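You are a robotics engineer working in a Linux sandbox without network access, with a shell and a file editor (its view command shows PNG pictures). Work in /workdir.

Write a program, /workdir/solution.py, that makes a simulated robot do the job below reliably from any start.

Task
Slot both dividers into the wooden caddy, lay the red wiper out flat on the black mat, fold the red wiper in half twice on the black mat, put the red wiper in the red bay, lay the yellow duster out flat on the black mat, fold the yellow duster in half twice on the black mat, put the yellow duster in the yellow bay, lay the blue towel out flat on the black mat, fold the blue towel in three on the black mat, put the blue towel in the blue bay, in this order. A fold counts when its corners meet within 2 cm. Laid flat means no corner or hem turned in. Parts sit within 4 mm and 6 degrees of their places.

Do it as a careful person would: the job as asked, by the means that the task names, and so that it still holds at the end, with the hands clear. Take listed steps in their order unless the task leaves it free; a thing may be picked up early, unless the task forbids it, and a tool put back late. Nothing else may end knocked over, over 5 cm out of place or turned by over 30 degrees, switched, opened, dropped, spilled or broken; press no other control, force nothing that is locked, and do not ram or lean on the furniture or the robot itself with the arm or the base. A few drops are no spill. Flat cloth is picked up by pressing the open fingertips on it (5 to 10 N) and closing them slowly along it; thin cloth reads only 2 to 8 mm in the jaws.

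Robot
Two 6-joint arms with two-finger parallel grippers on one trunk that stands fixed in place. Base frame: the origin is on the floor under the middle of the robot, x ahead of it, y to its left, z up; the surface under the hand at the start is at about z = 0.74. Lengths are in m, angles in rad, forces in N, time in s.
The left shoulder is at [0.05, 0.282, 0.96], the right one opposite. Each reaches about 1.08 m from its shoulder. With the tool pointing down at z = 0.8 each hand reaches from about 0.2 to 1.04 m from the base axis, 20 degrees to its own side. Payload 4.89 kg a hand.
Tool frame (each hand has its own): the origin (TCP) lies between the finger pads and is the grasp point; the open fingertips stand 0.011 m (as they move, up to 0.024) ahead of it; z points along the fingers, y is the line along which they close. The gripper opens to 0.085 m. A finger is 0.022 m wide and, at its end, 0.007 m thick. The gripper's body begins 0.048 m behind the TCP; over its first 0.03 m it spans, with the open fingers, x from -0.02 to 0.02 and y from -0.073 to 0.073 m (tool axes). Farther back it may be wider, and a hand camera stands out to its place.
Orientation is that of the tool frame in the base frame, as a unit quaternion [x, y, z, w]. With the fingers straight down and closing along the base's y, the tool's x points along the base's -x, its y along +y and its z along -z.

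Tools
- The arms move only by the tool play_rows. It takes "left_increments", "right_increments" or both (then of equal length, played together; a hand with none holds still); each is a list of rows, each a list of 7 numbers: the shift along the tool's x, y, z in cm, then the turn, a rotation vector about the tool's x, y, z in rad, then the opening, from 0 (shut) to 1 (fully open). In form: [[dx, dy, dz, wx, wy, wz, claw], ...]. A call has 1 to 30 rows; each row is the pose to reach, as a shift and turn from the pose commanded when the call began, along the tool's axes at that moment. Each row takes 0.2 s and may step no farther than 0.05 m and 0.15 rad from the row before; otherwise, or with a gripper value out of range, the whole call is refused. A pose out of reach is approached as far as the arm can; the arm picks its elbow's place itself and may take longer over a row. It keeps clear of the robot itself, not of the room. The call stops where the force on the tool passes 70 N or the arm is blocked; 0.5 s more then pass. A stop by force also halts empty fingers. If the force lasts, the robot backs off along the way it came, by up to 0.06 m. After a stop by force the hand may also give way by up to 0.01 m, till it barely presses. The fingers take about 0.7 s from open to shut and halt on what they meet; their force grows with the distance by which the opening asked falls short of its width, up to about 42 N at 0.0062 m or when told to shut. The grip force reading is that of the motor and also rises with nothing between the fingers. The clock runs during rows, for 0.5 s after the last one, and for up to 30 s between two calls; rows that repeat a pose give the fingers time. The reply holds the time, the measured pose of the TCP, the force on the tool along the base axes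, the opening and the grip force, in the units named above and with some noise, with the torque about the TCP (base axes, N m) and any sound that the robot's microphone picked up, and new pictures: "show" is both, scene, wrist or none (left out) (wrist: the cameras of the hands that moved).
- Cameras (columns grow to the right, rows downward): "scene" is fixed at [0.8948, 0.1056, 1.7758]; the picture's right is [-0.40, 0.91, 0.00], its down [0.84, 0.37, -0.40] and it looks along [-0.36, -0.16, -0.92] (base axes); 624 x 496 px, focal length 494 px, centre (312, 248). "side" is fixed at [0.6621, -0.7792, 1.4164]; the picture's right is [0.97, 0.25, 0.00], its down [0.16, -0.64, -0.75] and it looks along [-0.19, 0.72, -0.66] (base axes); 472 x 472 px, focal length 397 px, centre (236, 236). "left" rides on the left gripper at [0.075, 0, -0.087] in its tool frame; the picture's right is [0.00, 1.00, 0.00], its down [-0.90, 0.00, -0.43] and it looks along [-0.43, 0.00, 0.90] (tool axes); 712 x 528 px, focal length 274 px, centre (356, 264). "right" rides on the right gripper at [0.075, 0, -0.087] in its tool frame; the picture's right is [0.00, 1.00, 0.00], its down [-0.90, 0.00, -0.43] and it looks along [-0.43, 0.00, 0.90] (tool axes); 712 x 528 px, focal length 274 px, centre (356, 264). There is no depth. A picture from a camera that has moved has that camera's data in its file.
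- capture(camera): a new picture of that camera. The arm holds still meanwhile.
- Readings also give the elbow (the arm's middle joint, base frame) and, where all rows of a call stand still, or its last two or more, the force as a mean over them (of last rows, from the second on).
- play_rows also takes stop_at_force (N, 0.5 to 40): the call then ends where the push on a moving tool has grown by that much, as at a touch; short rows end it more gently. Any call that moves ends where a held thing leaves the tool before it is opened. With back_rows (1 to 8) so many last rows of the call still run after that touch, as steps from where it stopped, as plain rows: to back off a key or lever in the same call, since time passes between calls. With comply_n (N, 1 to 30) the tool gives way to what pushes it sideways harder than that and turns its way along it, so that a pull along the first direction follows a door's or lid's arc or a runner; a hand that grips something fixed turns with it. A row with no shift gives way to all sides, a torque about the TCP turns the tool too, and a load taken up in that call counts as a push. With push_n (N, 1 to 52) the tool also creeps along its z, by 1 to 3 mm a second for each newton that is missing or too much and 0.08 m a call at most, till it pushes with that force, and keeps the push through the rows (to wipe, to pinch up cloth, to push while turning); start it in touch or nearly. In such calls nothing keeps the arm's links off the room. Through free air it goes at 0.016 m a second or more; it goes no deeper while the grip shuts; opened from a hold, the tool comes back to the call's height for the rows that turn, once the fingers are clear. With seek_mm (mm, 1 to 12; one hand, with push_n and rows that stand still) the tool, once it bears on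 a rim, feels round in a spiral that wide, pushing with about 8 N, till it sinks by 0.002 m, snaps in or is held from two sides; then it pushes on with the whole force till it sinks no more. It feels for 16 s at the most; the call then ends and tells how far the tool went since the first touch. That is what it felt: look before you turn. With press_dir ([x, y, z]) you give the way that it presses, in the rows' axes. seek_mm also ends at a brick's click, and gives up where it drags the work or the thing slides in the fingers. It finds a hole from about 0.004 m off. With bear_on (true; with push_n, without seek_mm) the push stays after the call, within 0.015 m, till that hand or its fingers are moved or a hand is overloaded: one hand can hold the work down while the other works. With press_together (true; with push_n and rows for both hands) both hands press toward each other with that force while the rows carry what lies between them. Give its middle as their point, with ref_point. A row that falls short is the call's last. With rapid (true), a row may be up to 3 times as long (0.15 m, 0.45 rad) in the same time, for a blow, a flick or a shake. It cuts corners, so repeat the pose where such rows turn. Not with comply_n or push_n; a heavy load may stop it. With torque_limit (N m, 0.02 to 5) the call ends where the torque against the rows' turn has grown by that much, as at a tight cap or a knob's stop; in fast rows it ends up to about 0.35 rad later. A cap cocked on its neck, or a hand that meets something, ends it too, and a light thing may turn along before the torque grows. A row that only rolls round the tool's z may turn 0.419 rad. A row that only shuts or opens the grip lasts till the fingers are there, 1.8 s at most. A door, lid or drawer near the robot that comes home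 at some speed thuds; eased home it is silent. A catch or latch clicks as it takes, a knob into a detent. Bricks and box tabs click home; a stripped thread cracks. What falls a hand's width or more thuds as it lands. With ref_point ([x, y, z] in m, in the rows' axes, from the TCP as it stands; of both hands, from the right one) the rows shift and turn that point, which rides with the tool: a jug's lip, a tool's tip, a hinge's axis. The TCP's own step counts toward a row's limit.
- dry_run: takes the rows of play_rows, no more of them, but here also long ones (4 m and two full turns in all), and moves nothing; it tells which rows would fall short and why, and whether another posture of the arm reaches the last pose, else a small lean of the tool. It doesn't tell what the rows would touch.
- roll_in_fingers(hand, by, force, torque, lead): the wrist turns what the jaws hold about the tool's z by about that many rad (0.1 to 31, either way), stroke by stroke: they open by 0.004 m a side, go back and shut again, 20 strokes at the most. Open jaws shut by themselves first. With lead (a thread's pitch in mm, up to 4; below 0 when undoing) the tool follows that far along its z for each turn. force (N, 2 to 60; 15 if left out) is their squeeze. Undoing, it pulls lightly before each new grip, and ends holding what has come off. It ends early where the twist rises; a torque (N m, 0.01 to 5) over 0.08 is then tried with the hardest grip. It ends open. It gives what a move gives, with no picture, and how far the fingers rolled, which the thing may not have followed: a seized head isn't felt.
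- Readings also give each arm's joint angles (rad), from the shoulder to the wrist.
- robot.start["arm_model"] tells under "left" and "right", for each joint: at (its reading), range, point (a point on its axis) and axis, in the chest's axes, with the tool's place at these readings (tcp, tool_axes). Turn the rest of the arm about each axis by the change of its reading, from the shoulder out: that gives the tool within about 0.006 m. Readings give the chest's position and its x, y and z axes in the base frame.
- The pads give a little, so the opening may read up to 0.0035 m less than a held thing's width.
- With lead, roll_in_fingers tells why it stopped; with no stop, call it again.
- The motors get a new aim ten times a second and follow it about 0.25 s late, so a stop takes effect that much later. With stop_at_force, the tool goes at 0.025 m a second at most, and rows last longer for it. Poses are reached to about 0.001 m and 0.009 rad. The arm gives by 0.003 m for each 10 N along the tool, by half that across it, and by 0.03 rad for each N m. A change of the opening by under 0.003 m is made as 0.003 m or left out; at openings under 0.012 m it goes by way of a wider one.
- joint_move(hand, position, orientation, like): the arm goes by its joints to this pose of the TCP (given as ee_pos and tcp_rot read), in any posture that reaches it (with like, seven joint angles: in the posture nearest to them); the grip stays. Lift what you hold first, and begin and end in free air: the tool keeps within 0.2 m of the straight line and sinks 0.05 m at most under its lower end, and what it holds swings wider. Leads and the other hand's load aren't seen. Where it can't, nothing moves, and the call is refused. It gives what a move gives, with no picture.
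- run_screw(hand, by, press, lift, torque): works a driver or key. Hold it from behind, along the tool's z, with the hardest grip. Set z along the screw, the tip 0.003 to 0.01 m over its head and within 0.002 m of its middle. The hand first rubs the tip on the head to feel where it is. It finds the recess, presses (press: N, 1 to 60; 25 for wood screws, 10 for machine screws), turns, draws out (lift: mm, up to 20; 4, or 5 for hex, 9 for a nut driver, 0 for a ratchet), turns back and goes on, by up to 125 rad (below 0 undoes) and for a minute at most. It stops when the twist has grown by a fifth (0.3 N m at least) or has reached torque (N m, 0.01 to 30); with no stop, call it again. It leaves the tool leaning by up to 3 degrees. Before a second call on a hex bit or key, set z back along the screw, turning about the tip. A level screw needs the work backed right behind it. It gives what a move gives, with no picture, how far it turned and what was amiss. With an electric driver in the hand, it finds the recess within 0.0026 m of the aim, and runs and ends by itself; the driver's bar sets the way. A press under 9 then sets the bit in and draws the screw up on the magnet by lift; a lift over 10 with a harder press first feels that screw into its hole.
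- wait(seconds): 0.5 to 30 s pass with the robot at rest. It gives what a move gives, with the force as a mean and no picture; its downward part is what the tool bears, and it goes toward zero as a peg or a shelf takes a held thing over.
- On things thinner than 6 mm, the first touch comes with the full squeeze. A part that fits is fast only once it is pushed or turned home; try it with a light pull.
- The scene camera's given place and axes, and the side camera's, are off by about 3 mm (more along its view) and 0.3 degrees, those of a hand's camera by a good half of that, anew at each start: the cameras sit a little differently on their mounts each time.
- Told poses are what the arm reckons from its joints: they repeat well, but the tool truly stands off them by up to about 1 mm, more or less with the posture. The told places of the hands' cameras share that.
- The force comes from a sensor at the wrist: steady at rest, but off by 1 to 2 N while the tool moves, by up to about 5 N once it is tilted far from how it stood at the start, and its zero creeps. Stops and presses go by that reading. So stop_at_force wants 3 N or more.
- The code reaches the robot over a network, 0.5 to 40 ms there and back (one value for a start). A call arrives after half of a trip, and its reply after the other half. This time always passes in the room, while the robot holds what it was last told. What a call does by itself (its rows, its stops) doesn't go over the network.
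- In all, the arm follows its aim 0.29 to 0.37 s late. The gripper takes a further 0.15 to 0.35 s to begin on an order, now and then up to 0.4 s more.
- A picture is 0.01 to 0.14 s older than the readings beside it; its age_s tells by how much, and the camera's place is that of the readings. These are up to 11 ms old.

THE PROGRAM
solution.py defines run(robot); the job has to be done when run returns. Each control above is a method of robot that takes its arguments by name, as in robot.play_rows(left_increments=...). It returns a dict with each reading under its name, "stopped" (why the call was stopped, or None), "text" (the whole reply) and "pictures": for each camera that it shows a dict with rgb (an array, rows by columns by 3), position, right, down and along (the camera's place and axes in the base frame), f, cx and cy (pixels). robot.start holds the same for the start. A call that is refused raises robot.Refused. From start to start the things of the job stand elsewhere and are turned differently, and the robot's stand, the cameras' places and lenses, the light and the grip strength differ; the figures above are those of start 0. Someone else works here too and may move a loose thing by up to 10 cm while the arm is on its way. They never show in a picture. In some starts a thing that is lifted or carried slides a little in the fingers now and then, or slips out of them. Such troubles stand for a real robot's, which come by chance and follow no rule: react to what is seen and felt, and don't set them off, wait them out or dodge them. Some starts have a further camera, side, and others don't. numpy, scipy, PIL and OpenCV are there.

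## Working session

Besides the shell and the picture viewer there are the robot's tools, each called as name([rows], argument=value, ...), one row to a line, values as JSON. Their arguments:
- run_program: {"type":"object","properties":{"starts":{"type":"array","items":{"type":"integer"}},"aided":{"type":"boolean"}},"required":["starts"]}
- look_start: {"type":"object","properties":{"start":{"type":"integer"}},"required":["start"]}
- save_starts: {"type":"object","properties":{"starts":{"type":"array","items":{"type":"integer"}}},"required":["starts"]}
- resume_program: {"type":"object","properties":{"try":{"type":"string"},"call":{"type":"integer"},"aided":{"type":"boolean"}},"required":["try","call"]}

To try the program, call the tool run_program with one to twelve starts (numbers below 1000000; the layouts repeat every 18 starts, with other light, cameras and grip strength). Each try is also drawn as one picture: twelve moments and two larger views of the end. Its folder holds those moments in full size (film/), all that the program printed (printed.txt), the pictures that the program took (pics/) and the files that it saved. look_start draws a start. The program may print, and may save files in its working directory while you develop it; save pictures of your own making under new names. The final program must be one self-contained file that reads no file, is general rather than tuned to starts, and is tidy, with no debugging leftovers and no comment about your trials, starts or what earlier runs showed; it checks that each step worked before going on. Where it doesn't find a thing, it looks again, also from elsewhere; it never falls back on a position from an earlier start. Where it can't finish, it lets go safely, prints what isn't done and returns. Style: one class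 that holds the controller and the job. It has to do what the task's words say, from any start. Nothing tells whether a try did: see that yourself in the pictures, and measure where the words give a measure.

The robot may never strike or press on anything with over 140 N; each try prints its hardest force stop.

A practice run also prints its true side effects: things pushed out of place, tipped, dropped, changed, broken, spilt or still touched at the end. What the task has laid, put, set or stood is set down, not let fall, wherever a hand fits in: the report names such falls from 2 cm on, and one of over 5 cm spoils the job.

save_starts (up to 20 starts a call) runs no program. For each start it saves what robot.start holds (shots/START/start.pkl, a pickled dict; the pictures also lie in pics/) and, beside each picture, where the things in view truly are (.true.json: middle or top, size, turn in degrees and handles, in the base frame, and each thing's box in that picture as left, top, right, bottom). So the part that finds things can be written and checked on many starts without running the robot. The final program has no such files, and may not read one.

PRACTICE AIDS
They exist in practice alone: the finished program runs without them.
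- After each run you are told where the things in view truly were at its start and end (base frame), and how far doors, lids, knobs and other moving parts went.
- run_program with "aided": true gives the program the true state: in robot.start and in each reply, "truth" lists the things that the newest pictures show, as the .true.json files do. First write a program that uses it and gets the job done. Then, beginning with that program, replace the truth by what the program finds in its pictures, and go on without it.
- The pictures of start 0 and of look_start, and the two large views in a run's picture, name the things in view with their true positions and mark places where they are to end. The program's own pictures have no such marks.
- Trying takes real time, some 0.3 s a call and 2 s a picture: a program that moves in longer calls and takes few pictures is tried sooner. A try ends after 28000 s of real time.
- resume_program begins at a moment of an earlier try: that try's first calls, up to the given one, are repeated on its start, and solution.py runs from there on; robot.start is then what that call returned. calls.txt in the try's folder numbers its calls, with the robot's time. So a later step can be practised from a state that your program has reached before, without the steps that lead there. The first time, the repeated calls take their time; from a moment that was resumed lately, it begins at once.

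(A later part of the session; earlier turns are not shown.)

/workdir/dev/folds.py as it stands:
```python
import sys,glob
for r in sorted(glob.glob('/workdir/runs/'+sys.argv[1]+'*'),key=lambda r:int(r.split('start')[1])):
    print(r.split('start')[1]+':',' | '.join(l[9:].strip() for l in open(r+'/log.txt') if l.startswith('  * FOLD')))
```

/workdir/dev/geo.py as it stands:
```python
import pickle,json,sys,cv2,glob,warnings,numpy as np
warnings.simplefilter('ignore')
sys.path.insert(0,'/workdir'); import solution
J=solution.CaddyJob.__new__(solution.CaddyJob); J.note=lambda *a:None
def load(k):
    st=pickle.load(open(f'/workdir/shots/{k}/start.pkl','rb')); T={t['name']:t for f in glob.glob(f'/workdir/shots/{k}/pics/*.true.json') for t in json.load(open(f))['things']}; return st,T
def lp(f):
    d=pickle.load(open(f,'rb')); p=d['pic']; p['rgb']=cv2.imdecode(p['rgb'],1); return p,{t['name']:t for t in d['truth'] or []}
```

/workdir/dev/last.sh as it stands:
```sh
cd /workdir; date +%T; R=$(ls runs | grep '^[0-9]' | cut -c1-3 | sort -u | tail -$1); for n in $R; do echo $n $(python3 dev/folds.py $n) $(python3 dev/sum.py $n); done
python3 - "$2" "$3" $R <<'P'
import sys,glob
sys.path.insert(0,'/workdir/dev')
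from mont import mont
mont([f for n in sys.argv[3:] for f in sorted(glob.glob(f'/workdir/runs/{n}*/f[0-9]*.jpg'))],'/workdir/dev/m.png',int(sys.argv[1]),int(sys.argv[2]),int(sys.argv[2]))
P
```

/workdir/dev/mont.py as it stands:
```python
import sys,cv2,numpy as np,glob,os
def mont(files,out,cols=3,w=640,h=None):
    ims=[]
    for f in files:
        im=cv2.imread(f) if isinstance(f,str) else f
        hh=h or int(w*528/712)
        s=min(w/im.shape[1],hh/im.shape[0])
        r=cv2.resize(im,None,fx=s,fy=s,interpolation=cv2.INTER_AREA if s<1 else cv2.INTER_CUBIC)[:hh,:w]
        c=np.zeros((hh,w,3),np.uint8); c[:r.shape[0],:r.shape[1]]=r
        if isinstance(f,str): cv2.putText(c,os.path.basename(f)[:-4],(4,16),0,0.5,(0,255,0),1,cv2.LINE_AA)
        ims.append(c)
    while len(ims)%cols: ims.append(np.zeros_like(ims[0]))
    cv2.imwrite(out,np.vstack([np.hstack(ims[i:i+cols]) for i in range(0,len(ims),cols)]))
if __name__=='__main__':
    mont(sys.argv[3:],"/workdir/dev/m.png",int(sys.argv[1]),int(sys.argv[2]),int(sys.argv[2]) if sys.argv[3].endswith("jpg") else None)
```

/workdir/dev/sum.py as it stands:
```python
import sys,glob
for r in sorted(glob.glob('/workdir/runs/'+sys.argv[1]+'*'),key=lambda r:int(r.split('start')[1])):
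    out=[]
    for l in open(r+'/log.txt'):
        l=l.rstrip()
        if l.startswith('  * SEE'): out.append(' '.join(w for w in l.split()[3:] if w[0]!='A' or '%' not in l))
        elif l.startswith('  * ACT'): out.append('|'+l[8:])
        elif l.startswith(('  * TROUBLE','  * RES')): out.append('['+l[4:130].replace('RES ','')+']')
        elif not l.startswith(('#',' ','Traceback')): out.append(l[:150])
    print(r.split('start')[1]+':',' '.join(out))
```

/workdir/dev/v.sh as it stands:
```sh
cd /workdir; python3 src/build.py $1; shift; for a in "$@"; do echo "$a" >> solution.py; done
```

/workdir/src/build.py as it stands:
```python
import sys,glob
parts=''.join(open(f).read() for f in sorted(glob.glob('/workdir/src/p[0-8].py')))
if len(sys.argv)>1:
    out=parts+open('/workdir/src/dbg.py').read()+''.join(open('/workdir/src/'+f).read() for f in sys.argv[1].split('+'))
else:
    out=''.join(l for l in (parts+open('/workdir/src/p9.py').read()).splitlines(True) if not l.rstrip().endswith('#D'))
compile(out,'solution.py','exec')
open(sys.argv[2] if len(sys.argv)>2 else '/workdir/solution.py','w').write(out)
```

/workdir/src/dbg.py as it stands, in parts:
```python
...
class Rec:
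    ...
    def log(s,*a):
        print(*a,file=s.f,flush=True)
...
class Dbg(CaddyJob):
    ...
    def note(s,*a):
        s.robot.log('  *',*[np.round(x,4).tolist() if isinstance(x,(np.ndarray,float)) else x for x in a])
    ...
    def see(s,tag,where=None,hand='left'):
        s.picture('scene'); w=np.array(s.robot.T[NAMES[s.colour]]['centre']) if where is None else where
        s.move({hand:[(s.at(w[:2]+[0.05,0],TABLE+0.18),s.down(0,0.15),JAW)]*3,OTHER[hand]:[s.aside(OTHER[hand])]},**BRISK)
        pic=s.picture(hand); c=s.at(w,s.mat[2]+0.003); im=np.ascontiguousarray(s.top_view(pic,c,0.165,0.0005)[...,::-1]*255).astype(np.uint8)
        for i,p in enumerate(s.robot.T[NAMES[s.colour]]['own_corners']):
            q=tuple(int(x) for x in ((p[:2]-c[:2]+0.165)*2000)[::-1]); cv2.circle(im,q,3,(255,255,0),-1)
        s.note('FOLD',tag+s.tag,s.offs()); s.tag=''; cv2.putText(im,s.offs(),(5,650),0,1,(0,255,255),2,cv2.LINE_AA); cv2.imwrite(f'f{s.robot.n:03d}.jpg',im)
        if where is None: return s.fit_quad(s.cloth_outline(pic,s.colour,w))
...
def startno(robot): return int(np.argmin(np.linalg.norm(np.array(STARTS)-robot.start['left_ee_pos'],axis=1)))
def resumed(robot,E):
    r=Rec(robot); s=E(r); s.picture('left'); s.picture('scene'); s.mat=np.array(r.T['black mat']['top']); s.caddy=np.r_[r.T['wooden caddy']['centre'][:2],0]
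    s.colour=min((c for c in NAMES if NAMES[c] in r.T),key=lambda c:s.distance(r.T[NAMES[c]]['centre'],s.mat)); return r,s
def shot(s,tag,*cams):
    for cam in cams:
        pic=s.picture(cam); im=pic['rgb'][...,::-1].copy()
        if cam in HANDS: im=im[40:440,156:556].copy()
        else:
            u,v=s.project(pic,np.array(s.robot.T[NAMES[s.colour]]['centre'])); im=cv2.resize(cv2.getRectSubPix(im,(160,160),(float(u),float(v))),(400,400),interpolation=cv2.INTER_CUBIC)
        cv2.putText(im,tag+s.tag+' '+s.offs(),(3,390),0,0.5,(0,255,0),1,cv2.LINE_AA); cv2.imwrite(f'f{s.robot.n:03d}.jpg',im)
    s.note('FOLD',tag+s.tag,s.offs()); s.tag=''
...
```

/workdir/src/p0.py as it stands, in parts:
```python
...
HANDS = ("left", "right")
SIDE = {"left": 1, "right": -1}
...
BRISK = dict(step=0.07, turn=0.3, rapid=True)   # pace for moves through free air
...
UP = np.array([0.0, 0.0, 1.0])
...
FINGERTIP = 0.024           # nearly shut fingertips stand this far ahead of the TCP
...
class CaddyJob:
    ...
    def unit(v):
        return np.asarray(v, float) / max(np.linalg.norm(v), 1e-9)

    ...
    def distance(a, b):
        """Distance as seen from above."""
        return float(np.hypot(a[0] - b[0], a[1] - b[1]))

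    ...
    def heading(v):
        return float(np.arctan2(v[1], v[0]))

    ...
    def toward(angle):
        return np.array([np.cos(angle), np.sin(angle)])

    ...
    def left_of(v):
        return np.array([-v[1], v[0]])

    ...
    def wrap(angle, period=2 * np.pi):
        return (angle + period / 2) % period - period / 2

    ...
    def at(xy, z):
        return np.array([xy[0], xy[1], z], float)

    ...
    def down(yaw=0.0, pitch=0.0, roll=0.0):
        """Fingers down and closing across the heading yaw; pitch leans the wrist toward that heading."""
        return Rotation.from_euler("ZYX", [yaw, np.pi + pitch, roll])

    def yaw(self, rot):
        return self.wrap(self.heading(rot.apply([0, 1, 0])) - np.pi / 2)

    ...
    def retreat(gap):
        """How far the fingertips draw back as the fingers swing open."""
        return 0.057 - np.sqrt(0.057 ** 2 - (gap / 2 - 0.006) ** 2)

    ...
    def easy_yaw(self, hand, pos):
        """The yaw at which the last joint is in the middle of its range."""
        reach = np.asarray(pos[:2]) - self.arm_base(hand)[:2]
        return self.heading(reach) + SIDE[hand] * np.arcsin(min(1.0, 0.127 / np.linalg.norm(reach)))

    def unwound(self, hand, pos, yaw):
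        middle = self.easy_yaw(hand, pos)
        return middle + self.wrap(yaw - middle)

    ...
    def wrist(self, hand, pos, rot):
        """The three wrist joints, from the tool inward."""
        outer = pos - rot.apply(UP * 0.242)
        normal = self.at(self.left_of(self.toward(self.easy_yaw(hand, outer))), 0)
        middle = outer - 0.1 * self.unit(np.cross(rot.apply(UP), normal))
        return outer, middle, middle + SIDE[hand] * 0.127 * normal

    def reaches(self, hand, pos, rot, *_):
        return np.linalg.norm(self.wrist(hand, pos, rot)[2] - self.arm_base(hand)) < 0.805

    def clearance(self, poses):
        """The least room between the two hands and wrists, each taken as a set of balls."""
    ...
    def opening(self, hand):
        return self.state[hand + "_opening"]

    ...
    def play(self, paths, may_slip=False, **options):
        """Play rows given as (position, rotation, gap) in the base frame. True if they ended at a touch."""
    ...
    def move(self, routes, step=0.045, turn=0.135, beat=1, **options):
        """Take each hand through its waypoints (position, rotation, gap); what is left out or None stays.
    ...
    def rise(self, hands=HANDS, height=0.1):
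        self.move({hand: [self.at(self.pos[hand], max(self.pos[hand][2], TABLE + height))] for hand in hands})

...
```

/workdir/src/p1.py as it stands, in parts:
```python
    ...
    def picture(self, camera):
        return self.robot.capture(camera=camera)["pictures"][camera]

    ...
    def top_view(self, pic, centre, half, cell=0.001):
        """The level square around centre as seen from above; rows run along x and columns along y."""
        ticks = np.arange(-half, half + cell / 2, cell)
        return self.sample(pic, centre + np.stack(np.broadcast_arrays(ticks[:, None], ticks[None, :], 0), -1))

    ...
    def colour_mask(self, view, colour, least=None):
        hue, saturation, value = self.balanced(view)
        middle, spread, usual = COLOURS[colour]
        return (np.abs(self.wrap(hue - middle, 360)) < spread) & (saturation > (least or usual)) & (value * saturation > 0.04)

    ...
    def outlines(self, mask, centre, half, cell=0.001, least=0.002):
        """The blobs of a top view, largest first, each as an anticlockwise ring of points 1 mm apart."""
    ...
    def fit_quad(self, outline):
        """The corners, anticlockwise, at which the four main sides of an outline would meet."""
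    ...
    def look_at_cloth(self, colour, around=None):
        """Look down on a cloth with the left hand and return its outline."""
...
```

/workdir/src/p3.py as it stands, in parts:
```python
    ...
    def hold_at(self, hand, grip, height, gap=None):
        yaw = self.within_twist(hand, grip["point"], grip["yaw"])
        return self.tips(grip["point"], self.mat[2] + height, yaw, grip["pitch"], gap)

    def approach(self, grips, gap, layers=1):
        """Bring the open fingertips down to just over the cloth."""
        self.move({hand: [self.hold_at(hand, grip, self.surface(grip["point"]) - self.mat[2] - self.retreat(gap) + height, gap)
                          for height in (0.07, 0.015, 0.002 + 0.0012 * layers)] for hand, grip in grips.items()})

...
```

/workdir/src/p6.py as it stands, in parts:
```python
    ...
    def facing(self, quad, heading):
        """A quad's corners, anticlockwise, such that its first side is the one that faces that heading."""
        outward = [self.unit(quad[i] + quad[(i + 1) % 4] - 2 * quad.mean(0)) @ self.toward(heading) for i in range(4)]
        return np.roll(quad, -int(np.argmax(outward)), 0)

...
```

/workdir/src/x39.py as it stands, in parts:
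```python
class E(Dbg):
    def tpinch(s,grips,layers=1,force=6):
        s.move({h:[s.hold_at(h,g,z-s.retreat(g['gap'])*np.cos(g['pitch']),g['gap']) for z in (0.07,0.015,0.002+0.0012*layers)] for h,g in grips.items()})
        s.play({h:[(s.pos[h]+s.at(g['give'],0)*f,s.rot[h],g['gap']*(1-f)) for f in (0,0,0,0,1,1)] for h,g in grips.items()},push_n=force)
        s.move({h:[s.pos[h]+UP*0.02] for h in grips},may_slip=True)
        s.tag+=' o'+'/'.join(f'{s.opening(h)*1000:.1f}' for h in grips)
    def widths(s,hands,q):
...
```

View /workdir/dev/m.png

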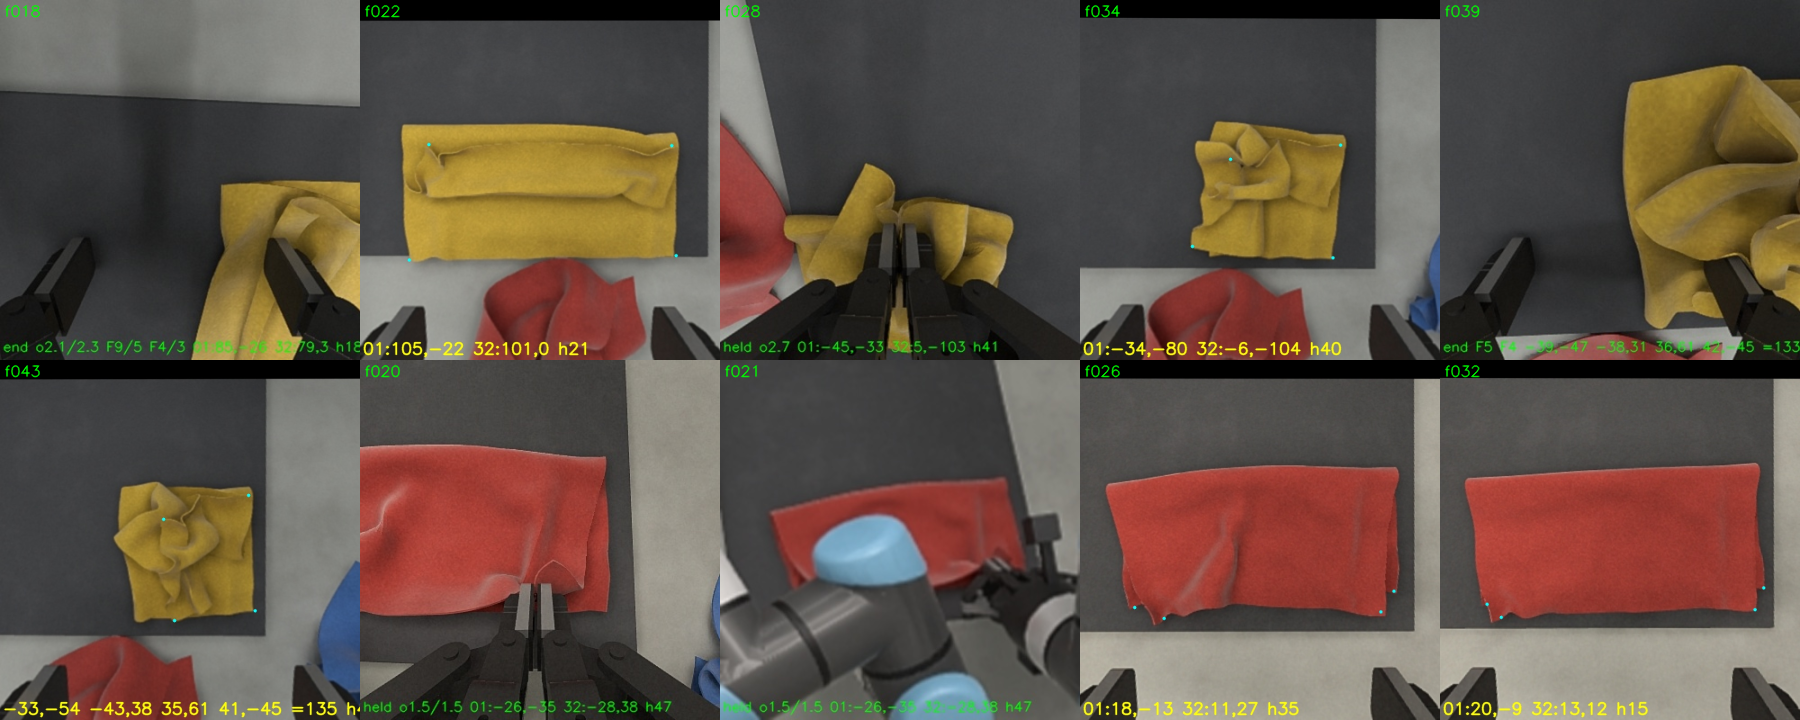

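```bash
cd /workdir
cat > src/x43.py <<'E'
class E(Dbg):
    def edge_grip(s,quad,i,side,inset,splay,lean,gap=0.04,give=0.5):
        w=s.unit(quad[3-i]-quad[i]); inw=s.unit(quad[1-i]-quad[i]); head=s.unit(w*np.cos(splay)+inw*np.sin(splay))
        close=s.left_of(head)*np.sign(s.left_of(head)@inw)
        return dict(point=quad[i]+inw*side+w*inset,yaw=s.heading(head),pitch=-lean,give=close*(gap-0.003)*give,out=-close,gap=gap,i=i)
    def tpinch(s,grips,layers=1,force=6):
        for h,g in grips.items(): g['yaw']=s.unwound(h,g['point'],g['yaw'])
        s.move({h:[s.hold_at(h,g,z-s.retreat(g['gap'])*np.cos(g['pitch']),g['gap']) for z in (0.07,0.015,0.002+0.0012*layers)] for h,g in grips.items()})
        s.play({h:[(s.pos[h]+s.at(g['give'],0)*f,s.rot[h],g['gap']*(1-f)) for f in (0,0,0,0,1,1)] for h,g in grips.items()},push_n=force)
        s.move({h:[s.pos[h]+UP*0.02] for h in grips},may_slip=True)
        s.tag+=' o'+'/'.join(f'{s.opening(h)*1000:.1f}' for h in grips)
    def widths(s,hands,q):
        c=s.at(q.mean(0),s.mat[2]+0.003); views=[s.top_view(s.picture(h),c,0.24) for h in hands]; masks=[s.colour_mask(v,s.colour) for v in views]
        m=np.any(masks,0); m[:,:max(0,int((s.mat[1]-0.184-c[1]+0.24)*1000))]=0
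        o=s.outlines(m,c,0.24)[0]; k=s.facing(s.fit_quad(o),s.heading(q[0]+q[1]-q[2]-q[3]))
        w=np.array([s.distance(k[i],k[3-i]) for i in (0,1)]); u=s.unit(q[2]+q[3]-q[0]-q[1])
        s.note('FOLD','W',np.int32(w*1000),'sl',np.int32((k[2:]-q[2:])@u*1000)); return w
    def turned(s,g,w,ahead,height,angle):
        rot=Rotation.from_rotvec(s.at(s.left_of(w),0)*angle)*s.down(g['yaw'],g['pitch'])
        return s.at(g['point']+g['give']+w*ahead,s.mat[2]+height)-rot.apply(UP*FINGERTIP),rot
    def page(s,g,w,travel,apex,low,angle):
        return [s.turned(g,w,travel*(1-np.cos(f))/2,0.012+(low-0.012)*f/np.pi+(apex-0.024)*np.sin(f),angle*min(f/1.8,1)) for f in np.radians((30,50,70,90,110,130,150,165,180))]
    def turn_over(s,q,grips,layers,angle,short,apex,force=6,low=0.036):
        w=s.unit(q[2:].mean(0)-q[:2].mean(0)); s.way=-w; L=np.array([s.distance(q[i],q[3-i]) for i in (0,1)])
        s.note('FOLD','Q',np.int32(1000*np.linalg.norm(q-np.roll(q,-1,0),axis=1)),np.int32(1000*np.linalg.norm(q[:2]-q[2:],axis=1)))
        travel={h:(q[3-g['i']]+q[g['i']]-2*(g['point']+g['give']))@w-short for h,g in grips.items()}
        s.tpinch(grips,layers,force); s.move({h:s.page(g,w,travel[h],apex,low,angle) for h,g in grips.items()},step=0.03)
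        for n in range(5):
            e=s.widths(list(grips),q)-L/2
            if n==4 or e.mean()<0.003 and (e.max()<0.004 or len(grips)==1): break
            more={h:1.7*np.clip(e[g['i']] if len(grips)>1 else e.mean(),-0.01,0.025) for h,g in grips.items()}
            s.move({h:[s.turned(g,w,travel[h]+more[h]*f,low+z,angle) for f,z in ((0.2,0.02),(0.8,0.02),(1,0))] for h,g in grips.items()},step=0.02)
            travel={h:travel[h]+more[h] for h in grips}
        s.shot('held','left')
        s.move({h:[(None,None,0.05)]*3+[s.pos[h]+s.at(w*0.03,0.04)] for h in grips}); s.rise(grips)
    def press_apart(s,points,amount,force=4):
        line=s.unit(points['left']-points['right']); lean=float(np.clip((0.17+0.1*abs(line[0])-s.distance(*points.values()))*3.5,0,0.45))
        grips={h:dict(point=p,pitch=-lean,yaw=s.unwound(h,p,s.heading(-SIDE[h]*line))) for h,p in points.items()}
        s.approach(grips,0.013,2)
        s.play({h:[(s.pos[h]+s.at(SIDE[h]*line*amount*f/2,0),s.rot[h],0.013) for f in (0,0,0,0,0,0.25,0.5,0.75,1,1,0.9)] for h in HANDS},push_n=force); s.rise()
    def fold1(s,q,side=0.04,splay=0.3):
        lean=float(np.clip((q[:2,0].min()-0.25)*4,0,0.55)); q=s.facing(q,np.pi); w=s.unit(q[2:].mean(0)-q[:2].mean(0))
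        if lean<0.4: side,splay=0.03,0
        grips={h:s.edge_grip(q,i,side,0.013+0.02*splay,splay,lean) for h,i in zip(HANDS,(0,1))}
        s.turn_over(q,grips,1,1.2,0.05,0.1); k=s.facing(s.see('f1'),0)
        s.press_apart({h:k[i]+s.unit(k[1-i]-k[i])*0.02-w*0.018 for h,i in zip(HANDS,(1,0))},0.036); return s.see('str')
    def fold2(s,q,two):
        q=s.facing(q,np.pi/2)
        if two: s.turn_over(q,{h:s.edge_grip(q,i,0.024,0.024,0.8,0.62) for h,i in zip(HANDS,(0,1))},2,1.35,0.04,0.1,9)
        else: s.turn_over(q,{'left':s.edge_grip(q,0,0.056,0.016,0,0.55,0.044,-0.25)},2,1.6,0.04,0.11,9)
        return s.see('f2')
E
cat > src/e43.py <<'E'
def run(robot):
    r,s=resumed(robot,E)
    try:
        q=s.fold1(s.facing(s.fit_quad(s.look_at_cloth(s.colour)),np.pi)); s.fold2(q,V)
        for rows in ([[0,0,5,0,0,0,1]],[[-90,0,5,0,0,0,1]],[[45,0,0,0,0,0,1]],[[0,-45,-8,0,0,0,1]]): r.log('DRY',{k:v for k,v in robot.dry_run(left_increments=rows).items() if k!='truth'})
    except Exception: r.log(traceback.format_exc())
E
sh dev/v.sh x43.py+e43.py "V=1"
cat > dev/t1.py <<'E'
import sys; sys.path.insert(0,'/workdir/dev')
from geo import *; from solution import *
s=E.__new__(E)
for mx,my in ((.362,-.025),(.362,.175),(.437,.075),(.512,-.025),(.512,.175)):
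  s.mat=np.array([mx,my,.744]); q0=s.mat[:2]+np.array([[0,-.128],[.128,-.128],[.128,.128],[0,.128]])
  for face in (np.pi/2,-np.pi/2):
    q=s.facing(q0,face); w=s.unit(q[2:].mean(0)-q[:2].mean(0))
    for order in ((0,1),(1,0)):
        G={h:s.edge_grip(q,i,0.024,0.024,0.8,0.62) for h,i in zip(HANDS,order)}
        P={h:[s.turned(g,w,0,.007,0)]+s.page(g,w,.19,.1,.036,1.35) for h,g in G.items()}
        print(mx,my,'w',w.round(),'left far' if G['left']['point'][0]>G['right']['point'][0] else 'left near',[int(1000*s.clearance({h:P[h][i] for h in HANDS})) for i in (0,2,4,9)],all(s.reaches(h,*p) for h in HANDS for p in P[h]),
          'minx',round(min(j[0] for h in HANDS for p in P[h] for j in s.wrist(h,*p)),2),'tw',round(max(abs(s.wrap(s.yaw(p[1])-s.easy_yaw(h,p[0]))) for h in HANDS for p in P[h]),1))
E
python3 dev/t1.py
```

```text
0.362 -0.025 w [ 0. -1.] left far [7, 7, 7, 7] True minx 0.21 tw 2.0
0.362 -0.025 w [ 0. -1.] left near [7, 7, 7, 7] True minx 0.21 tw 3.1
0.362 -0.025 w [0. 1.] left near [7, 7, 7, 7] True minx 0.22 tw 2.0
0.362 -0.025 w [0. 1.] left far [7, 7, 7, 7] True minx 0.2 tw 3.1
0.362 0.175 w [ 0. -1.] left far [7, 7, 7, 7] True minx 0.24 tw 2.4
0.362 0.175 w [ 0. -1.] left near [7, 7, 7, 7] False minx 0.14 tw 3.1
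0.362 0.175 w [0. 1.] left near [7, 7, 7, 7] False minx 0.13 tw 1.7
0.362 0.175 w [0. 1.] left far [7, 7, 7, 7] True minx 0.23 tw 2.9
0.437 0.075 w [ 0. -1.] left far [7, 7, 7, 7] True minx 0.3 tw 2.2
0.437 0.075 w [ 0. -1.] left near [7, 7, 7, 7] False minx 0.27 tw 3.1
0.437 0.075 w [0. 1.] left near [7, 7, 7, 7] False minx 0.26 tw 1.9
0.437 0.075 w [0. 1.] left far [7, 7, 7, 7] True minx 0.29 tw 3.0
0.512 -0.025 w [ 0. -1.] left far [7, 7, 7, 7] False minx 0.36 tw 2.0
0.512 -0.025 w [ 0. -1.] left near [7, 7, 7, 7] False minx 0.36 tw 3.0
0.512 -0.025 w [0. 1.] left near [7, 7, 7, 7] False minx 0.36 tw 2.1
0.512 -0.025 w [0. 1.] left far [7, 7, 7, 7] False minx 0.35 tw 3.0
0.512 0.175 w [ 0. -1.] left far [7, 7, 7, 7] True minx 0.38 tw 2.4
0.512 0.175 w [ 0. -1.] left near [7, 7, 7, 7] False minx 0.31 tw 3.1
0.512 0.175 w [0. 1.] left near [7, 7, 7, 7] False minx 0.3 tw 1.8
0.512 0.175 w [0. 1.] left far [7, 7, 7, 7] False minx 0.37 tw 2.8
```

```bash
cd /workdir && sed -i 's/s.edge_grip(q,i,0.024,0.024,0.8,0.62)/s.edge_grip(q,i,0.021,0.025,0.9,0.62,0.04,0.35)/' src/x43.py && sh dev/v.sh x43.py+e43.py "V=1"
```

```text
(no output)
```

resume_program(try="030_start8", call=182, aided=true)

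```text
start 8: the program ran to its end; ended at 278 s after 5 calls; force stops 0; side effects: none; picture: runs/043_start8/film.png
truly, at the start (base frame, m): long divider middle [0.869, -0.218, 0.772], turned -72.0 degrees; short divider middle [0.831, -0.231, 0.772], turned -72.0 degrees; red wiper middle [0.775, 0.136, 0.758], its own corners [[0.716, 0.223, 0.758], [0.71, 0.139, 0.742], [0.831, 0.101, 0.741], [0.793, 0.208, 0.741]], 24% lying open; black mat top [0.512, 0.125, 0.744], turned -90.0 degrees; red bay top [0.472, -0.155, 0.746], turned -90.0 degrees; yellow duster middle [0.973, 0.147, 0.753], its own corners [[0.956, 0.261, 0.741], [0.949, 0.17, 0.74], [0.94, 0.021, 0.741], [0.976, 0.175, 0.763]], 23% lying open; yellow bay top [0.662, -0.155, 0.746], turned -90.0 degrees; blue towel middle [0.685, 0.417, 0.757], its own corners [[0.704, 0.509, 0.741], [0.726, 0.397, 0.741], [0.666, 0.329, 0.741], [0.572, 0.373, 0.741]], 26% lying open; blue bay top [0.567, -0.31, 0.746], turned -90.0 degrees; long stitching lock middle [0.722, -0.59, 0.748], turned -90.0 degrees; short stitching lock middle [0.722, -0.54, 0.748], turned -96.0 degrees; medium stitching lock middle [0.722, -0.64, 0.748], turned -84.0 degrees; red scrap tray middle [0.727, 0.565, 0.756], turned -90.0 degrees
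truly, at the end (base frame, m): long divider middle [0.567, -0.241, 0.77], turned 0.0 degrees; short divider middle [0.567, -0.155, 0.77], turned 90.0 degrees; red wiper middle [0.522, 0.144, 0.746], its own corners [[0.392, 0.269, 0.745], [0.646, 0.266, 0.753], [0.651, 0.028, 0.751], [0.405, 0.017, 0.745]], 95% lying open; black mat top [0.512, 0.125, 0.744], turned -90.0 degrees; red bay top [0.472, -0.155, 0.746], turned -90.0 degrees; yellow duster middle [0.973, 0.147, 0.753], its own corners [[0.956, 0.261, 0.741], [0.949, 0.17, 0.74], [0.94, 0.021, 0.741], [0.976, 0.175, 0.763]], 23% lying open; yellow bay top [0.662, -0.155, 0.746], turned -90.0 degrees; blue towel middle [0.685, 0.417, 0.757], its own corners [[0.704, 0.509, 0.741], [0.726, 0.397, 0.741], [0.666, 0.329, 0.741], [0.572, 0.373, 0.741]], 26% lying open; blue bay top [0.567, -0.31, 0.746], turned -90.0 degrees; wooden caddy middle [0.567, -0.225, 0.762], turned -90.0 degrees
```

```bash
cd /workdir && sh dev/v.sh x43.py+e43.py "V=0"
```

```text
(no output)
```

resume_program(try="030_start5", call=127, aided=true)

```text
start 5: the program ran to its end; ended at 204 s after 6 calls; force stops 1, the hardest at 70 N; side effects: wp duster is still touched; picture: runs/044_start5/film.png
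truly, at the start (base frame, m): long divider middle [0.761, -0.22, 0.772], turned -88.0 degrees; short divider middle [0.721, -0.221, 0.772], turned -88.0 degrees; red wiper middle [0.653, 0.142, 0.754], its own corners [[0.596, 0.221, 0.741], [0.612, 0.161, 0.741], [0.692, 0.138, 0.763], [0.605, 0.202, 0.748]], 25% lying open; black mat top [0.412, 0.125, 0.744], turned -90.0 degrees; red bay top [0.372, -0.155, 0.746], turned -90.0 degrees; yellow duster middle [0.87, 0.131, 0.754], its own corners [[0.867, 0.245, 0.743], [0.844, 0.157, 0.74], [0.877, -0.004, 0.741], [0.867, 0.17, 0.76]], 21% lying open; yellow bay top [0.562, -0.155, 0.746], turned -90.0 degrees; blue towel middle [0.619, 0.416, 0.759], its own corners [[0.63, 0.484, 0.744], [0.669, 0.4, 0.741], [0.603, 0.33, 0.741], [0.506, 0.376, 0.741]], 27% lying open; blue bay top [0.467, -0.31, 0.746], turned -90.0 degrees; divider rest middle [0.741, -0.221, 0.752], turned -88.0 degrees; wooden caddy middle [0.467, -0.225, 0.762], turned -90.0 degrees; red scrap tray middle [0.627, 0.565, 0.756], turned -90.0 degrees
truly, at the end (base frame, m): long divider middle [0.468, -0.241, 0.77], turned -180.0 degrees; short divider middle [0.467, -0.155, 0.77], turned -90.0 degrees; red wiper middle [0.652, 0.142, 0.754], its own corners [[0.596, 0.221, 0.741], [0.612, 0.161, 0.741], [0.692, 0.138, 0.764], [0.605, 0.204, 0.747]], 25% lying open; black mat top [0.412, 0.125, 0.744], turned -90.0 degrees; red bay top [0.372, -0.156, 0.746], turned -90.0 degrees; yellow duster middle [0.417, 0.133, 0.746], its own corners [[0.549, 0.016, 0.745], [0.301, 0.04, 0.745], [0.291, 0.203, 0.745], [0.53, 0.266, 0.745]], 87% lying open; yellow bay top [0.562, -0.156, 0.746], turned -90.0 degrees; blue towel middle [0.619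, 0.416, 0.759], its own corners [[0.63, 0.484, 0.744], [0.669, 0.4, 0.741], [0.603, 0.33, 0.741], [0.506, 0.376, 0.741]], 27% lying open; blue bay top [0.467, -0.311, 0.746], turned -90.0 degrees; wooden caddy middle [0.467, -0.225, 0.762], turned -90.0 degrees
```

```bash
cd /workdir && sh dev/last.sh 2 5 360; grep -h -A3 '^DRY' runs/043*/log.txt | cut -c1-900 | head -30
```

```text
08:38:06
043 8: Q [256, 243, 253, 256] [354, 359] 8: 95% RuntimeError: a pose is out of reach
044 5: Q [245, 247, 256, 247] [353, 350] 5: 95% RuntimeError: stopped in row 6 (left hand): the force on the tool passed its limit at 70 N (the readings are from after the stop); the commanded poseTraceback (most recent call last):
  File "<stdin>", line 4, in <module>
  File "/workdir/dev/mont.py", line 13, in mont
    cv2.imwrite(out,np.vstack([np.hstack(ims[i:i+cols]) for i in range(0,len(ims),cols)]))
                    ~~~~~~~~~^^^^^^^^^^^^^^^^^^^^^^^^^^^^^^^^^^^^^^^^^^^^^^^^^^^^^^^^^^^^
    return _nx.concatenate(arrs, 0, dtype=dtype, casting=casting)
           ~~~~~~~~~~~~~~~^^^^^^^^^^^^^^^^^^^^^^^^^^^^^^^^^^^^^^^
ValueError: need at least one array to concatenate
```

View /workdir/dev/m.png

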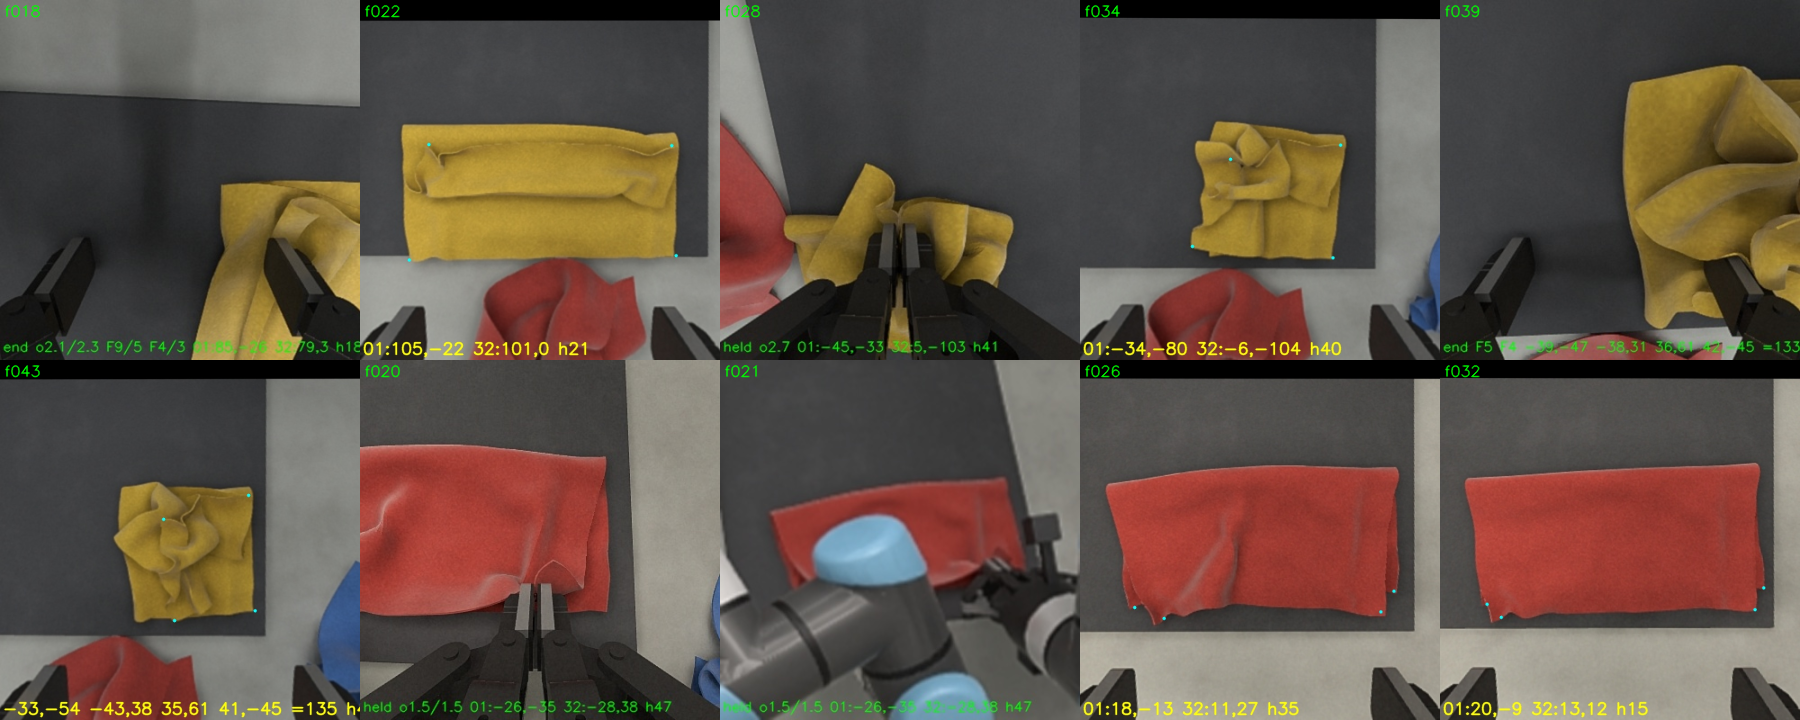

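```bash
cd /workdir && grep '^#' runs/043*/log.txt | tail -1 | cut -c1-700; for r in 044 039 041; do grep '^#[567] ' runs/$r*/log.txt | cut -c1-330; done; grep -h 'passed its limit' runs/0[23]*/log.txt | grep '^#' | cut -c1-260; echo; grep -h -o 'TXT.*' runs/*/log.txt | sed 's/[0-9.]\+/N/g' | cut -c1-220 | sort | uniq -c | sort -rn | head -14
```

```text
#5 278.2  | L [0.3993,0.2275,0.8365] F[-0.3,-0.4,0.0] o40.5 | R [0.4067,0.0433,0.8102] F[0.4,-0.4,0.3] o40.5 TXT left hand out of reach, approached as far as the arm can: row 10 (row 10: the arm would meet the robot's body; short by 0.026 m and 0.0 rad)
#5 200.7  | L [0.302,0.2219,0.7713] F[-0.3,-0.8,-0.4] o40.3 | R [0.3108,0.0332,0.7692] F[-0.2,0.2,0.3] o40.3
#6 203.8 {'push_n': 6} | L [0.3035,0.2033,0.7701] F[-0.1,-0.4,5.7] o2.3 | R [0.31,0.0528,0.7711] F[-0.1,0.4,0.6] o2.3 STOP stopped in row 6 (left hand): the force on the tool passed its limit at 70 N (the readings are from after the 
#5 200.7  | L [0.2992,0.224,0.7712] F[-0.1,-0.7,-0.4] o40.3 | R [0.309,0.0316,0.7692] F[-0.2,0.2,0.3] o40.3
#6 203.3 {'push_n': 6} | L [0.3002,0.2034,0.77] F[-2.1,0.1,12.3] o2.1 | R [0.3079,0.0523,0.7705] F[-0.2,0.1,4.1] o6.1 STOP stopped in row 6 (left hand): the force on the tool passed its limit at 70 N (the readings are from after the 
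#5 200.7  | L [0.3035,0.2217,0.7697] F[0.1,-0.5,-0.5] o40.3 | R [0.3137,0.034,0.7677] F[-0.2,-0.1,0.9] o40.3
#6 203.9 {'push_n': 6} | L [0.3046,0.2014,0.7693] F[-0.4,-2.0,21.8] o2.1 | R [0.3126,0.0546,0.7692] F[0.9,0.1,3.7] o2.3
#7 204.8  | L [0.3038,0.2014,0.785] F[0.2,-0.3,-1.4] o2.1 | R [0.3125,0.0537,0.7848] F[-0.2,-0.1,-0.1] o2.3
#20 89.6  | L [0.4497,0.0964,0.7689] F[0.0,-0.1,0.8] o0.0 | R [0.2682,-0.1254,0.769] F[1.0,1.3,1.2] o0.0 STOP stopped in row 2 (right hand): the force on the tool passed its limit at 70 N (the readings are from after the
#6 203.5 {'push_n': 6} | L [0.2881,0.2035,0.7698] F[0.9,-0.9,1.1] o2.1 | R [0.3012,0.0405,0.7691] F[0.6,0.0,2.3] o2.1 STOP stopped in row 6 (left hand): the force on the tool passed its limit at 70 N (the readings are from after the 
#6 203.3 {'push_n': 6} | L [0.3002,0.2034,0.77] F[-2.1,0.1,12.3] o2.1 | R [0.3079,0.0523,0.7705] F[-0.2,0.1,4.1] o6.1 STOP stopped in row 6 (left hand): the force on the tool passed its limit at 70 N (the readings are from after the 

     41 TXT stops so far: N, the hardest at N N
     13 TXT right hand out of reach, approached as far as the arm can: row N (row N: joint N at its end (N is at the shoulder); short by N m and N rad)
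     10 TXT left hand out of reach, approached as far as the arm can: row N (row N: the arm would meet the robot's body; short by N m and N rad)
      9 TXT right hand out of reach, approached as far as the arm can: row N (row N: the arm would meet the other arm; short by N m and N rad)
      6 TXT left hand out of reach, approached as far as the arm can: row N (row N: joint N at its end (N is at the shoulder); short by N m and N rad)
      2 TXT right hand out of reach, approached as far as the arm can: row N (row N: the arm would meet the robot's body; short by N m and N rad)
      2 TXT right hand out of reach, approached as far as the arm can: row N (row N: the arm would meet the other arm; short by N m and N rad) / stops so far: N, the hardest at N N
      2 TXT left hand out of reach, approached as far as the arm can: row N (row N: the arm would meet the other arm; short by N m and N rad) / stops so far: N, the hardest at N N
      2 TXT left hand out of reach, approached as far as the arm can: row N (row N: the arm would meet the other arm; short by N m and N rad) / right hand out of reach, approached as far as the arm can: row N (row N: the arm wou
      1 TXT left hand out of reach, approached as far as the arm can: row N (row N: the arm would meet the other arm; short by N m and N rad)
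      1 TXT left hand out of reach, approached as far as the arm can: row N (row N: the arm can't take that pose from this posture; short by N m and N rad)
```

```bash
cd /workdir && cat > src/e45.py <<'E'
def run(robot):
    r=Rec(robot); s=Dbg(r); rng=np.random.default_rng(startno(robot)); out=[]
    s.move({'left':[(np.array([.45,.15,.9]),s.down(),0.0)],'right':[(np.array([.5,-.75,1.0]),s.down())]},**BRISK)
    for i in range(250):
        xy=rng.uniform([.2,-.16],[.5,.32]); rot=Rotation.from_rotvec(s.at(s.toward(rng.uniform(0,6.28)),0)*rng.uniform(0,1.1))*s.down(rng.uniform(-1.7,1.7)); pos=s.at(xy,rng.choice([.77,.77,.8,.87])); b=s.rot['left'].inv()
        rep=robot.dry_run(left_increments=[np.r_[100*b.apply(pos-s.pos['left']),(b*rot).as_rotvec(),0.45].tolist()])
        out.append((pos,rot.as_quat(),rep))
    pickle.dump(out,open('dry.pkl','wb'))
E
sh dev/v.sh e45.py
```

```text
(no output)
```

run_program(starts=[0,1,2], aided=true)

```text
start 0: the program ran to its end; ended at 10 s after 251 calls; force stops 0; side effects: none; picture: runs/045_start0/film.png
truly, at the start (base frame, m): long divider middle [0.747, -0.226, 0.772], turned -93.0 degrees; short divider middle [0.707, -0.224, 0.772], turned -93.0 degrees; red wiper middle [0.679, 0.157, 0.757], its own corners [[0.66, 0.254, 0.741], [0.626, 0.16, 0.741], [0.69, 0.133, 0.756], [0.663, 0.202, 0.76]], 22% lying open; black mat top [0.412, 0.125, 0.744], turned -90.0 degrees; red bay top [0.372, -0.155, 0.746], turned -90.0 degrees; yellow duster middle [0.84, 0.041, 0.757], its own corners [[0.856, 0.148, 0.744], [0.843, 0.069, 0.741], [0.777, -0.064, 0.741], [0.908, 0.047, 0.741]], 27% lying open; yellow bay top [0.562, -0.155, 0.746], turned -90.0 degrees; blue towel middle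 [0.606, 0.414, 0.757], its own corners [[0.647, 0.501, 0.741], [0.653, 0.398, 0.741], [0.601, 0.326, 0.741], [0.5, 0.364, 0.741]], 27% lying open; blue bay top [0.467, -0.31, 0.746], turned -90.0 degrees; wooden caddy middle [0.467, -0.225, 0.762], turned -90.0 degrees; divider rest middle [0.727, -0.225, 0.752], turned -93.0 degrees; red scrap tray middle [0.627, 0.565, 0.756], turned -90.0 degrees
truly, at the end (base frame, m): long divider middle [0.747, -0.226, 0.772], turned -93.0 degrees; short divider middle [0.707, -0.224, 0.772], turned -93.0 degrees; red wiper middle [0.679, 0.157, 0.757], its own corners [[0.66, 0.254, 0.741], [0.626, 0.16, 0.741], [0.69, 0.133, 0.756], [0.663, 0.202, 0.76]], 22% lying open; black mat top [0.412, 0.125, 0.744], turned -90.0 degrees; red bay top [0.372, -0.155, 0.746], turned -90.0 degrees; yellow duster middle [0.84, 0.041, 0.757], its own corners [[0.856, 0.148, 0.744], [0.843, 0.069, 0.741], [0.777, -0.064, 0.741], [0.908, 0.047, 0.741]], 27% lying open; yellow bay top [0.562, -0.155, 0.746], turned -90.0 degrees; blue towel middle [0.606, 0.414, 0.757], its own corners [[0.647, 0.501, 0.741], [0.653, 0.398, 0.741], [0.601, 0.326, 0.741], [0.5, 0.364, 0.741]], 27% lying open; blue bay top [0.467, -0.31, 0.746], turned -90.0 degrees; medium stitching lock middle [0.622, -0.64, 0.748], turned -84.0 degrees; cracked casting middle [0.682, -0.83, 0.753], turned -90.0 degrees; long stitching lock middle [0.622, -0.59, 0.748], turned -90.0 degrees; short stitching lock middle [0.622, -0.54, 0.748], turned -96.0 degrees; short stitching lock middle [0.752, -0.64, 0.748], turned -99.0 degrees; medium stitching lock middle [0.752, -0.59, 0.748], turned -93.0 degrees; wooden caddy middle [0.467, -0.225, 0.762], turned -90.0 degrees

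start 1: the program ran to its end; ended at 8 s after 251 calls; force stops 0; side effects: none; picture: runs/045_start1/film.png
truly, at the start (base frame, m): long divider middle [0.806, -0.235, 0.772], turned -95.0 degrees; short divider middle [0.766, -0.232, 0.772], turned -95.0 degrees; red wiper middle [0.73, -0.007, 0.757], its own corners [[0.682, 0.086, 0.741], [0.691, -0.011, 0.741], [0.792, -0.046, 0.741], [0.757, 0.059, 0.741]], 25% lying open; black mat top [0.462, 0.025, 0.744], turned -90.0 degrees; red bay top [0.422, -0.255, 0.746], turned -90.0 degrees; yellow duster middle [0.959, 0.036, 0.754], its own corners [[0.949, 0.148, 0.745], [0.959, 0.052, 0.741], [0.945, -0.09, 0.741], [1.03, 0.049, 0.741]], 26% lying open; yellow bay top [0.612, -0.255, 0.746], turned -90.0 degrees; blue towel middle [0.72, 0.284, 0.754], its own corners [[0.732, 0.382, 0.741], [0.773, 0.289, 0.741], [0.73, 0.195, 0.741], [0.595, 0.231, 0.741]], 33% lying open; blue bay top [0.517, -0.41, 0.746], turned -90.0 degrees; wooden caddy middle [0.517, -0.325, 0.762], turned -90.0 degrees; divider rest middle [0.786, -0.234, 0.752], turned -95.0 degrees
truly, at the end (base frame, m): long divider middle [0.806, -0.235, 0.772], turned -95.0 degrees; short divider middle [0.766, -0.232, 0.772], turned -95.0 degrees; red wiper middle [0.73, -0.007, 0.757], its own corners [[0.682, 0.086, 0.741], [0.691, -0.011, 0.741], [0.792, -0.046, 0.741], [0.757, 0.059, 0.741]], 25% lying open; black mat top [0.462, 0.025, 0.744], turned -90.0 degrees; red bay top [0.422, -0.255, 0.746], turned -90.0 degrees; yellow duster middle [0.959, 0.036, 0.754], its own corners [[0.949, 0.148, 0.745], [0.959, 0.052, 0.741], [0.945, -0.09, 0.741], [1.03, 0.049, 0.741]], 26% lying open; yellow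 bay top [0.612, -0.255, 0.746], turned -90.0 degrees; blue towel middle [0.72, 0.284, 0.754], its own corners [[0.732, 0.382, 0.741], [0.773, 0.289, 0.741], [0.73, 0.195, 0.741], [0.595, 0.231, 0.741]], 33% lying open; blue bay top [0.517, -0.41, 0.746], turned -90.0 degrees; medium stitching lock middle [0.672, -0.74, 0.748], turned -84.0 degrees; long stitching lock middle [0.672, -0.69, 0.748], turned -90.0 degrees; short stitching lock middle [0.672, -0.64, 0.748], turned -96.0 degrees; cracked casting middle [0.732, -0.93, 0.753], turned -90.0 degrees; short stitching lock middle [0.802, -0.74, 0.748], turned -99.0 degrees; medium stitching lock middle [0.802, -0.69, 0.748], turned -93.0 degrees; long stitching lock middle [0.802, -0.64, 0.748], turned -87.0 degrees

start 2: the program ran to its end; ended at 4 s after 251 calls; force stops 0; side effects: none; picture: runs/045_start2/film.png
truly, at the start (base frame, m): long divider middle [0.865, -0.258, 0.772], turned -88.0 degrees; short divider middle [0.825, -0.259, 0.772], turned -88.0 degrees; red wiper middle [0.769, 0.092, 0.758], its own corners [[0.74, 0.187, 0.756], [0.711, 0.093, 0.741], [0.817, 0.056, 0.741], [0.773, 0.172, 0.741]], 27% lying open; black mat top [0.512, 0.075, 0.744], turned -90.0 degrees; red bay top [0.472, -0.205, 0.746], turned -90.0 degrees; yellow duster middle [0.967, 0.114, 0.754], its own corners [[0.963, 0.228, 0.741], [0.952, 0.137, 0.74], [0.959, -0.035, 0.741], [0.984, 0.149, 0.75]], 25% lying open; yellow bay top [0.662, -0.205, 0.746], turned -90.0 degrees; blue towel middle [0.684, 0.349, 0.756], its own corners [[0.716, 0.425, 0.741], [0.714, 0.32, 0.741], [0.681, 0.248, 0.741], [0.562, 0.387, 0.742]], 35% lying open; blue bay top [0.567, -0.36, 0.746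], turned -90.0 degrees; wooden caddy middle [0.567, -0.275, 0.762], turned -90.0 degrees; red scrap tray middle [0.727, 0.515, 0.756], turned -90.0 degrees; divider rest middle [0.845, -0.259, 0.752], turned -88.0 degrees; blue impeller middle [0.677, 0.64, 0.758], turned -78.0 degrees
truly, at the end (base frame, m): long divider middle [0.865, -0.258, 0.772], turned -88.0 degrees; short divider middle [0.825, -0.259, 0.772], turned -88.0 degrees; red wiper middle [0.769, 0.092, 0.758], its own corners [[0.74, 0.187, 0.756], [0.711, 0.093, 0.741], [0.817, 0.056, 0.741], [0.773, 0.172, 0.741]], 27% lying open; black mat top [0.512, 0.075, 0.744], turned -90.0 degrees; red bay top [0.472, -0.205, 0.746], turned -90.0 degrees; yellow duster middle [0.967, 0.114, 0.754], its own corners [[0.963, 0.228, 0.741], [0.952, 0.137, 0.74], [0.959, -0.035, 0.741], [0.984, 0.149, 0.75]], 25% lying open; yellow bay top [0.662, -0.205, 0.746], turned -90.0 degrees; blue towel middle [0.684, 0.349, 0.756], its own corners [[0.716, 0.425, 0.741], [0.714, 0.32, 0.741], [0.681, 0.248, 0.741], [0.562, 0.387, 0.742]], 35% lying open; blue bay top [0.567, -0.36, 0.746], turned -90.0 degrees; medium stitching lock middle [0.722, -0.69, 0.748], turned -84.0 degrees; long stitching lock middle [0.722, -0.64, 0.748], turned -90.0 degrees; short stitching lock middle [0.722, -0.59, 0.748], turned -96.0 degrees; cracked casting middle [0.782, -0.88, 0.753], turned -90.0 degrees; short stitching lock middle [0.852, -0.69, 0.748], turned -99.0 degrees; medium stitching lock middle [0.852, -0.64, 0.748], turned -93.0 degrees
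```

```bash
cd /workdir; python3 - <<'E'
import pickle,glob,re,collections
D=[d for f in glob.glob('runs/045*/dry.pkl') for d in pickle.load(open(f,'rb'))]
print(len(D),{k:str(v)[:80] for k,v in D[0][2].items()})
for t,n in collections.Counter(re.sub(r'-?[0-9.]+','N',d[2]['text'])[:330] for d in D).most_common(9): print(n,t)
E
```

```text
750 {'stopped': 'None', 'text': 'every row is in reach', 'every row is in reach': '', 'truth': "[{'name': 'long divider', 'centre': [0.806, -0.235, 0.772], 'size': [0.372, 0.00", 'pictures': '{}'}
636 every row is in reach
64 left hand would fall short: row N (row N: the arm would meet the robot's body; short by N m and N rad; no clear posture reaches the last pose from here; it does with the tool turned by [N, N, N] rad about the base axes)
24 left hand would fall short: row N (row N: the arm would meet the robot's body; short by N m and N rad; another posture of the arm reaches the last pose)
12 left hand would fall short: row N (row N: the arm would meet the robot's body; short by N m and N rad; no clear posture reaches the last pose from here)
12 left hand would fall short: row N (row N: the arm would meet the other arm; short by N m and N rad; no clear posture reaches the last pose from here; it does with the tool turned by [N, N, N] rad about the base axes)
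2 left hand would fall short: row N (row N: joint N at its end (N is at the shoulder); short by N m and N rad; no clear posture reaches the last pose from here; it does with the tool turned by [N, N, N] rad about the base axes)
```

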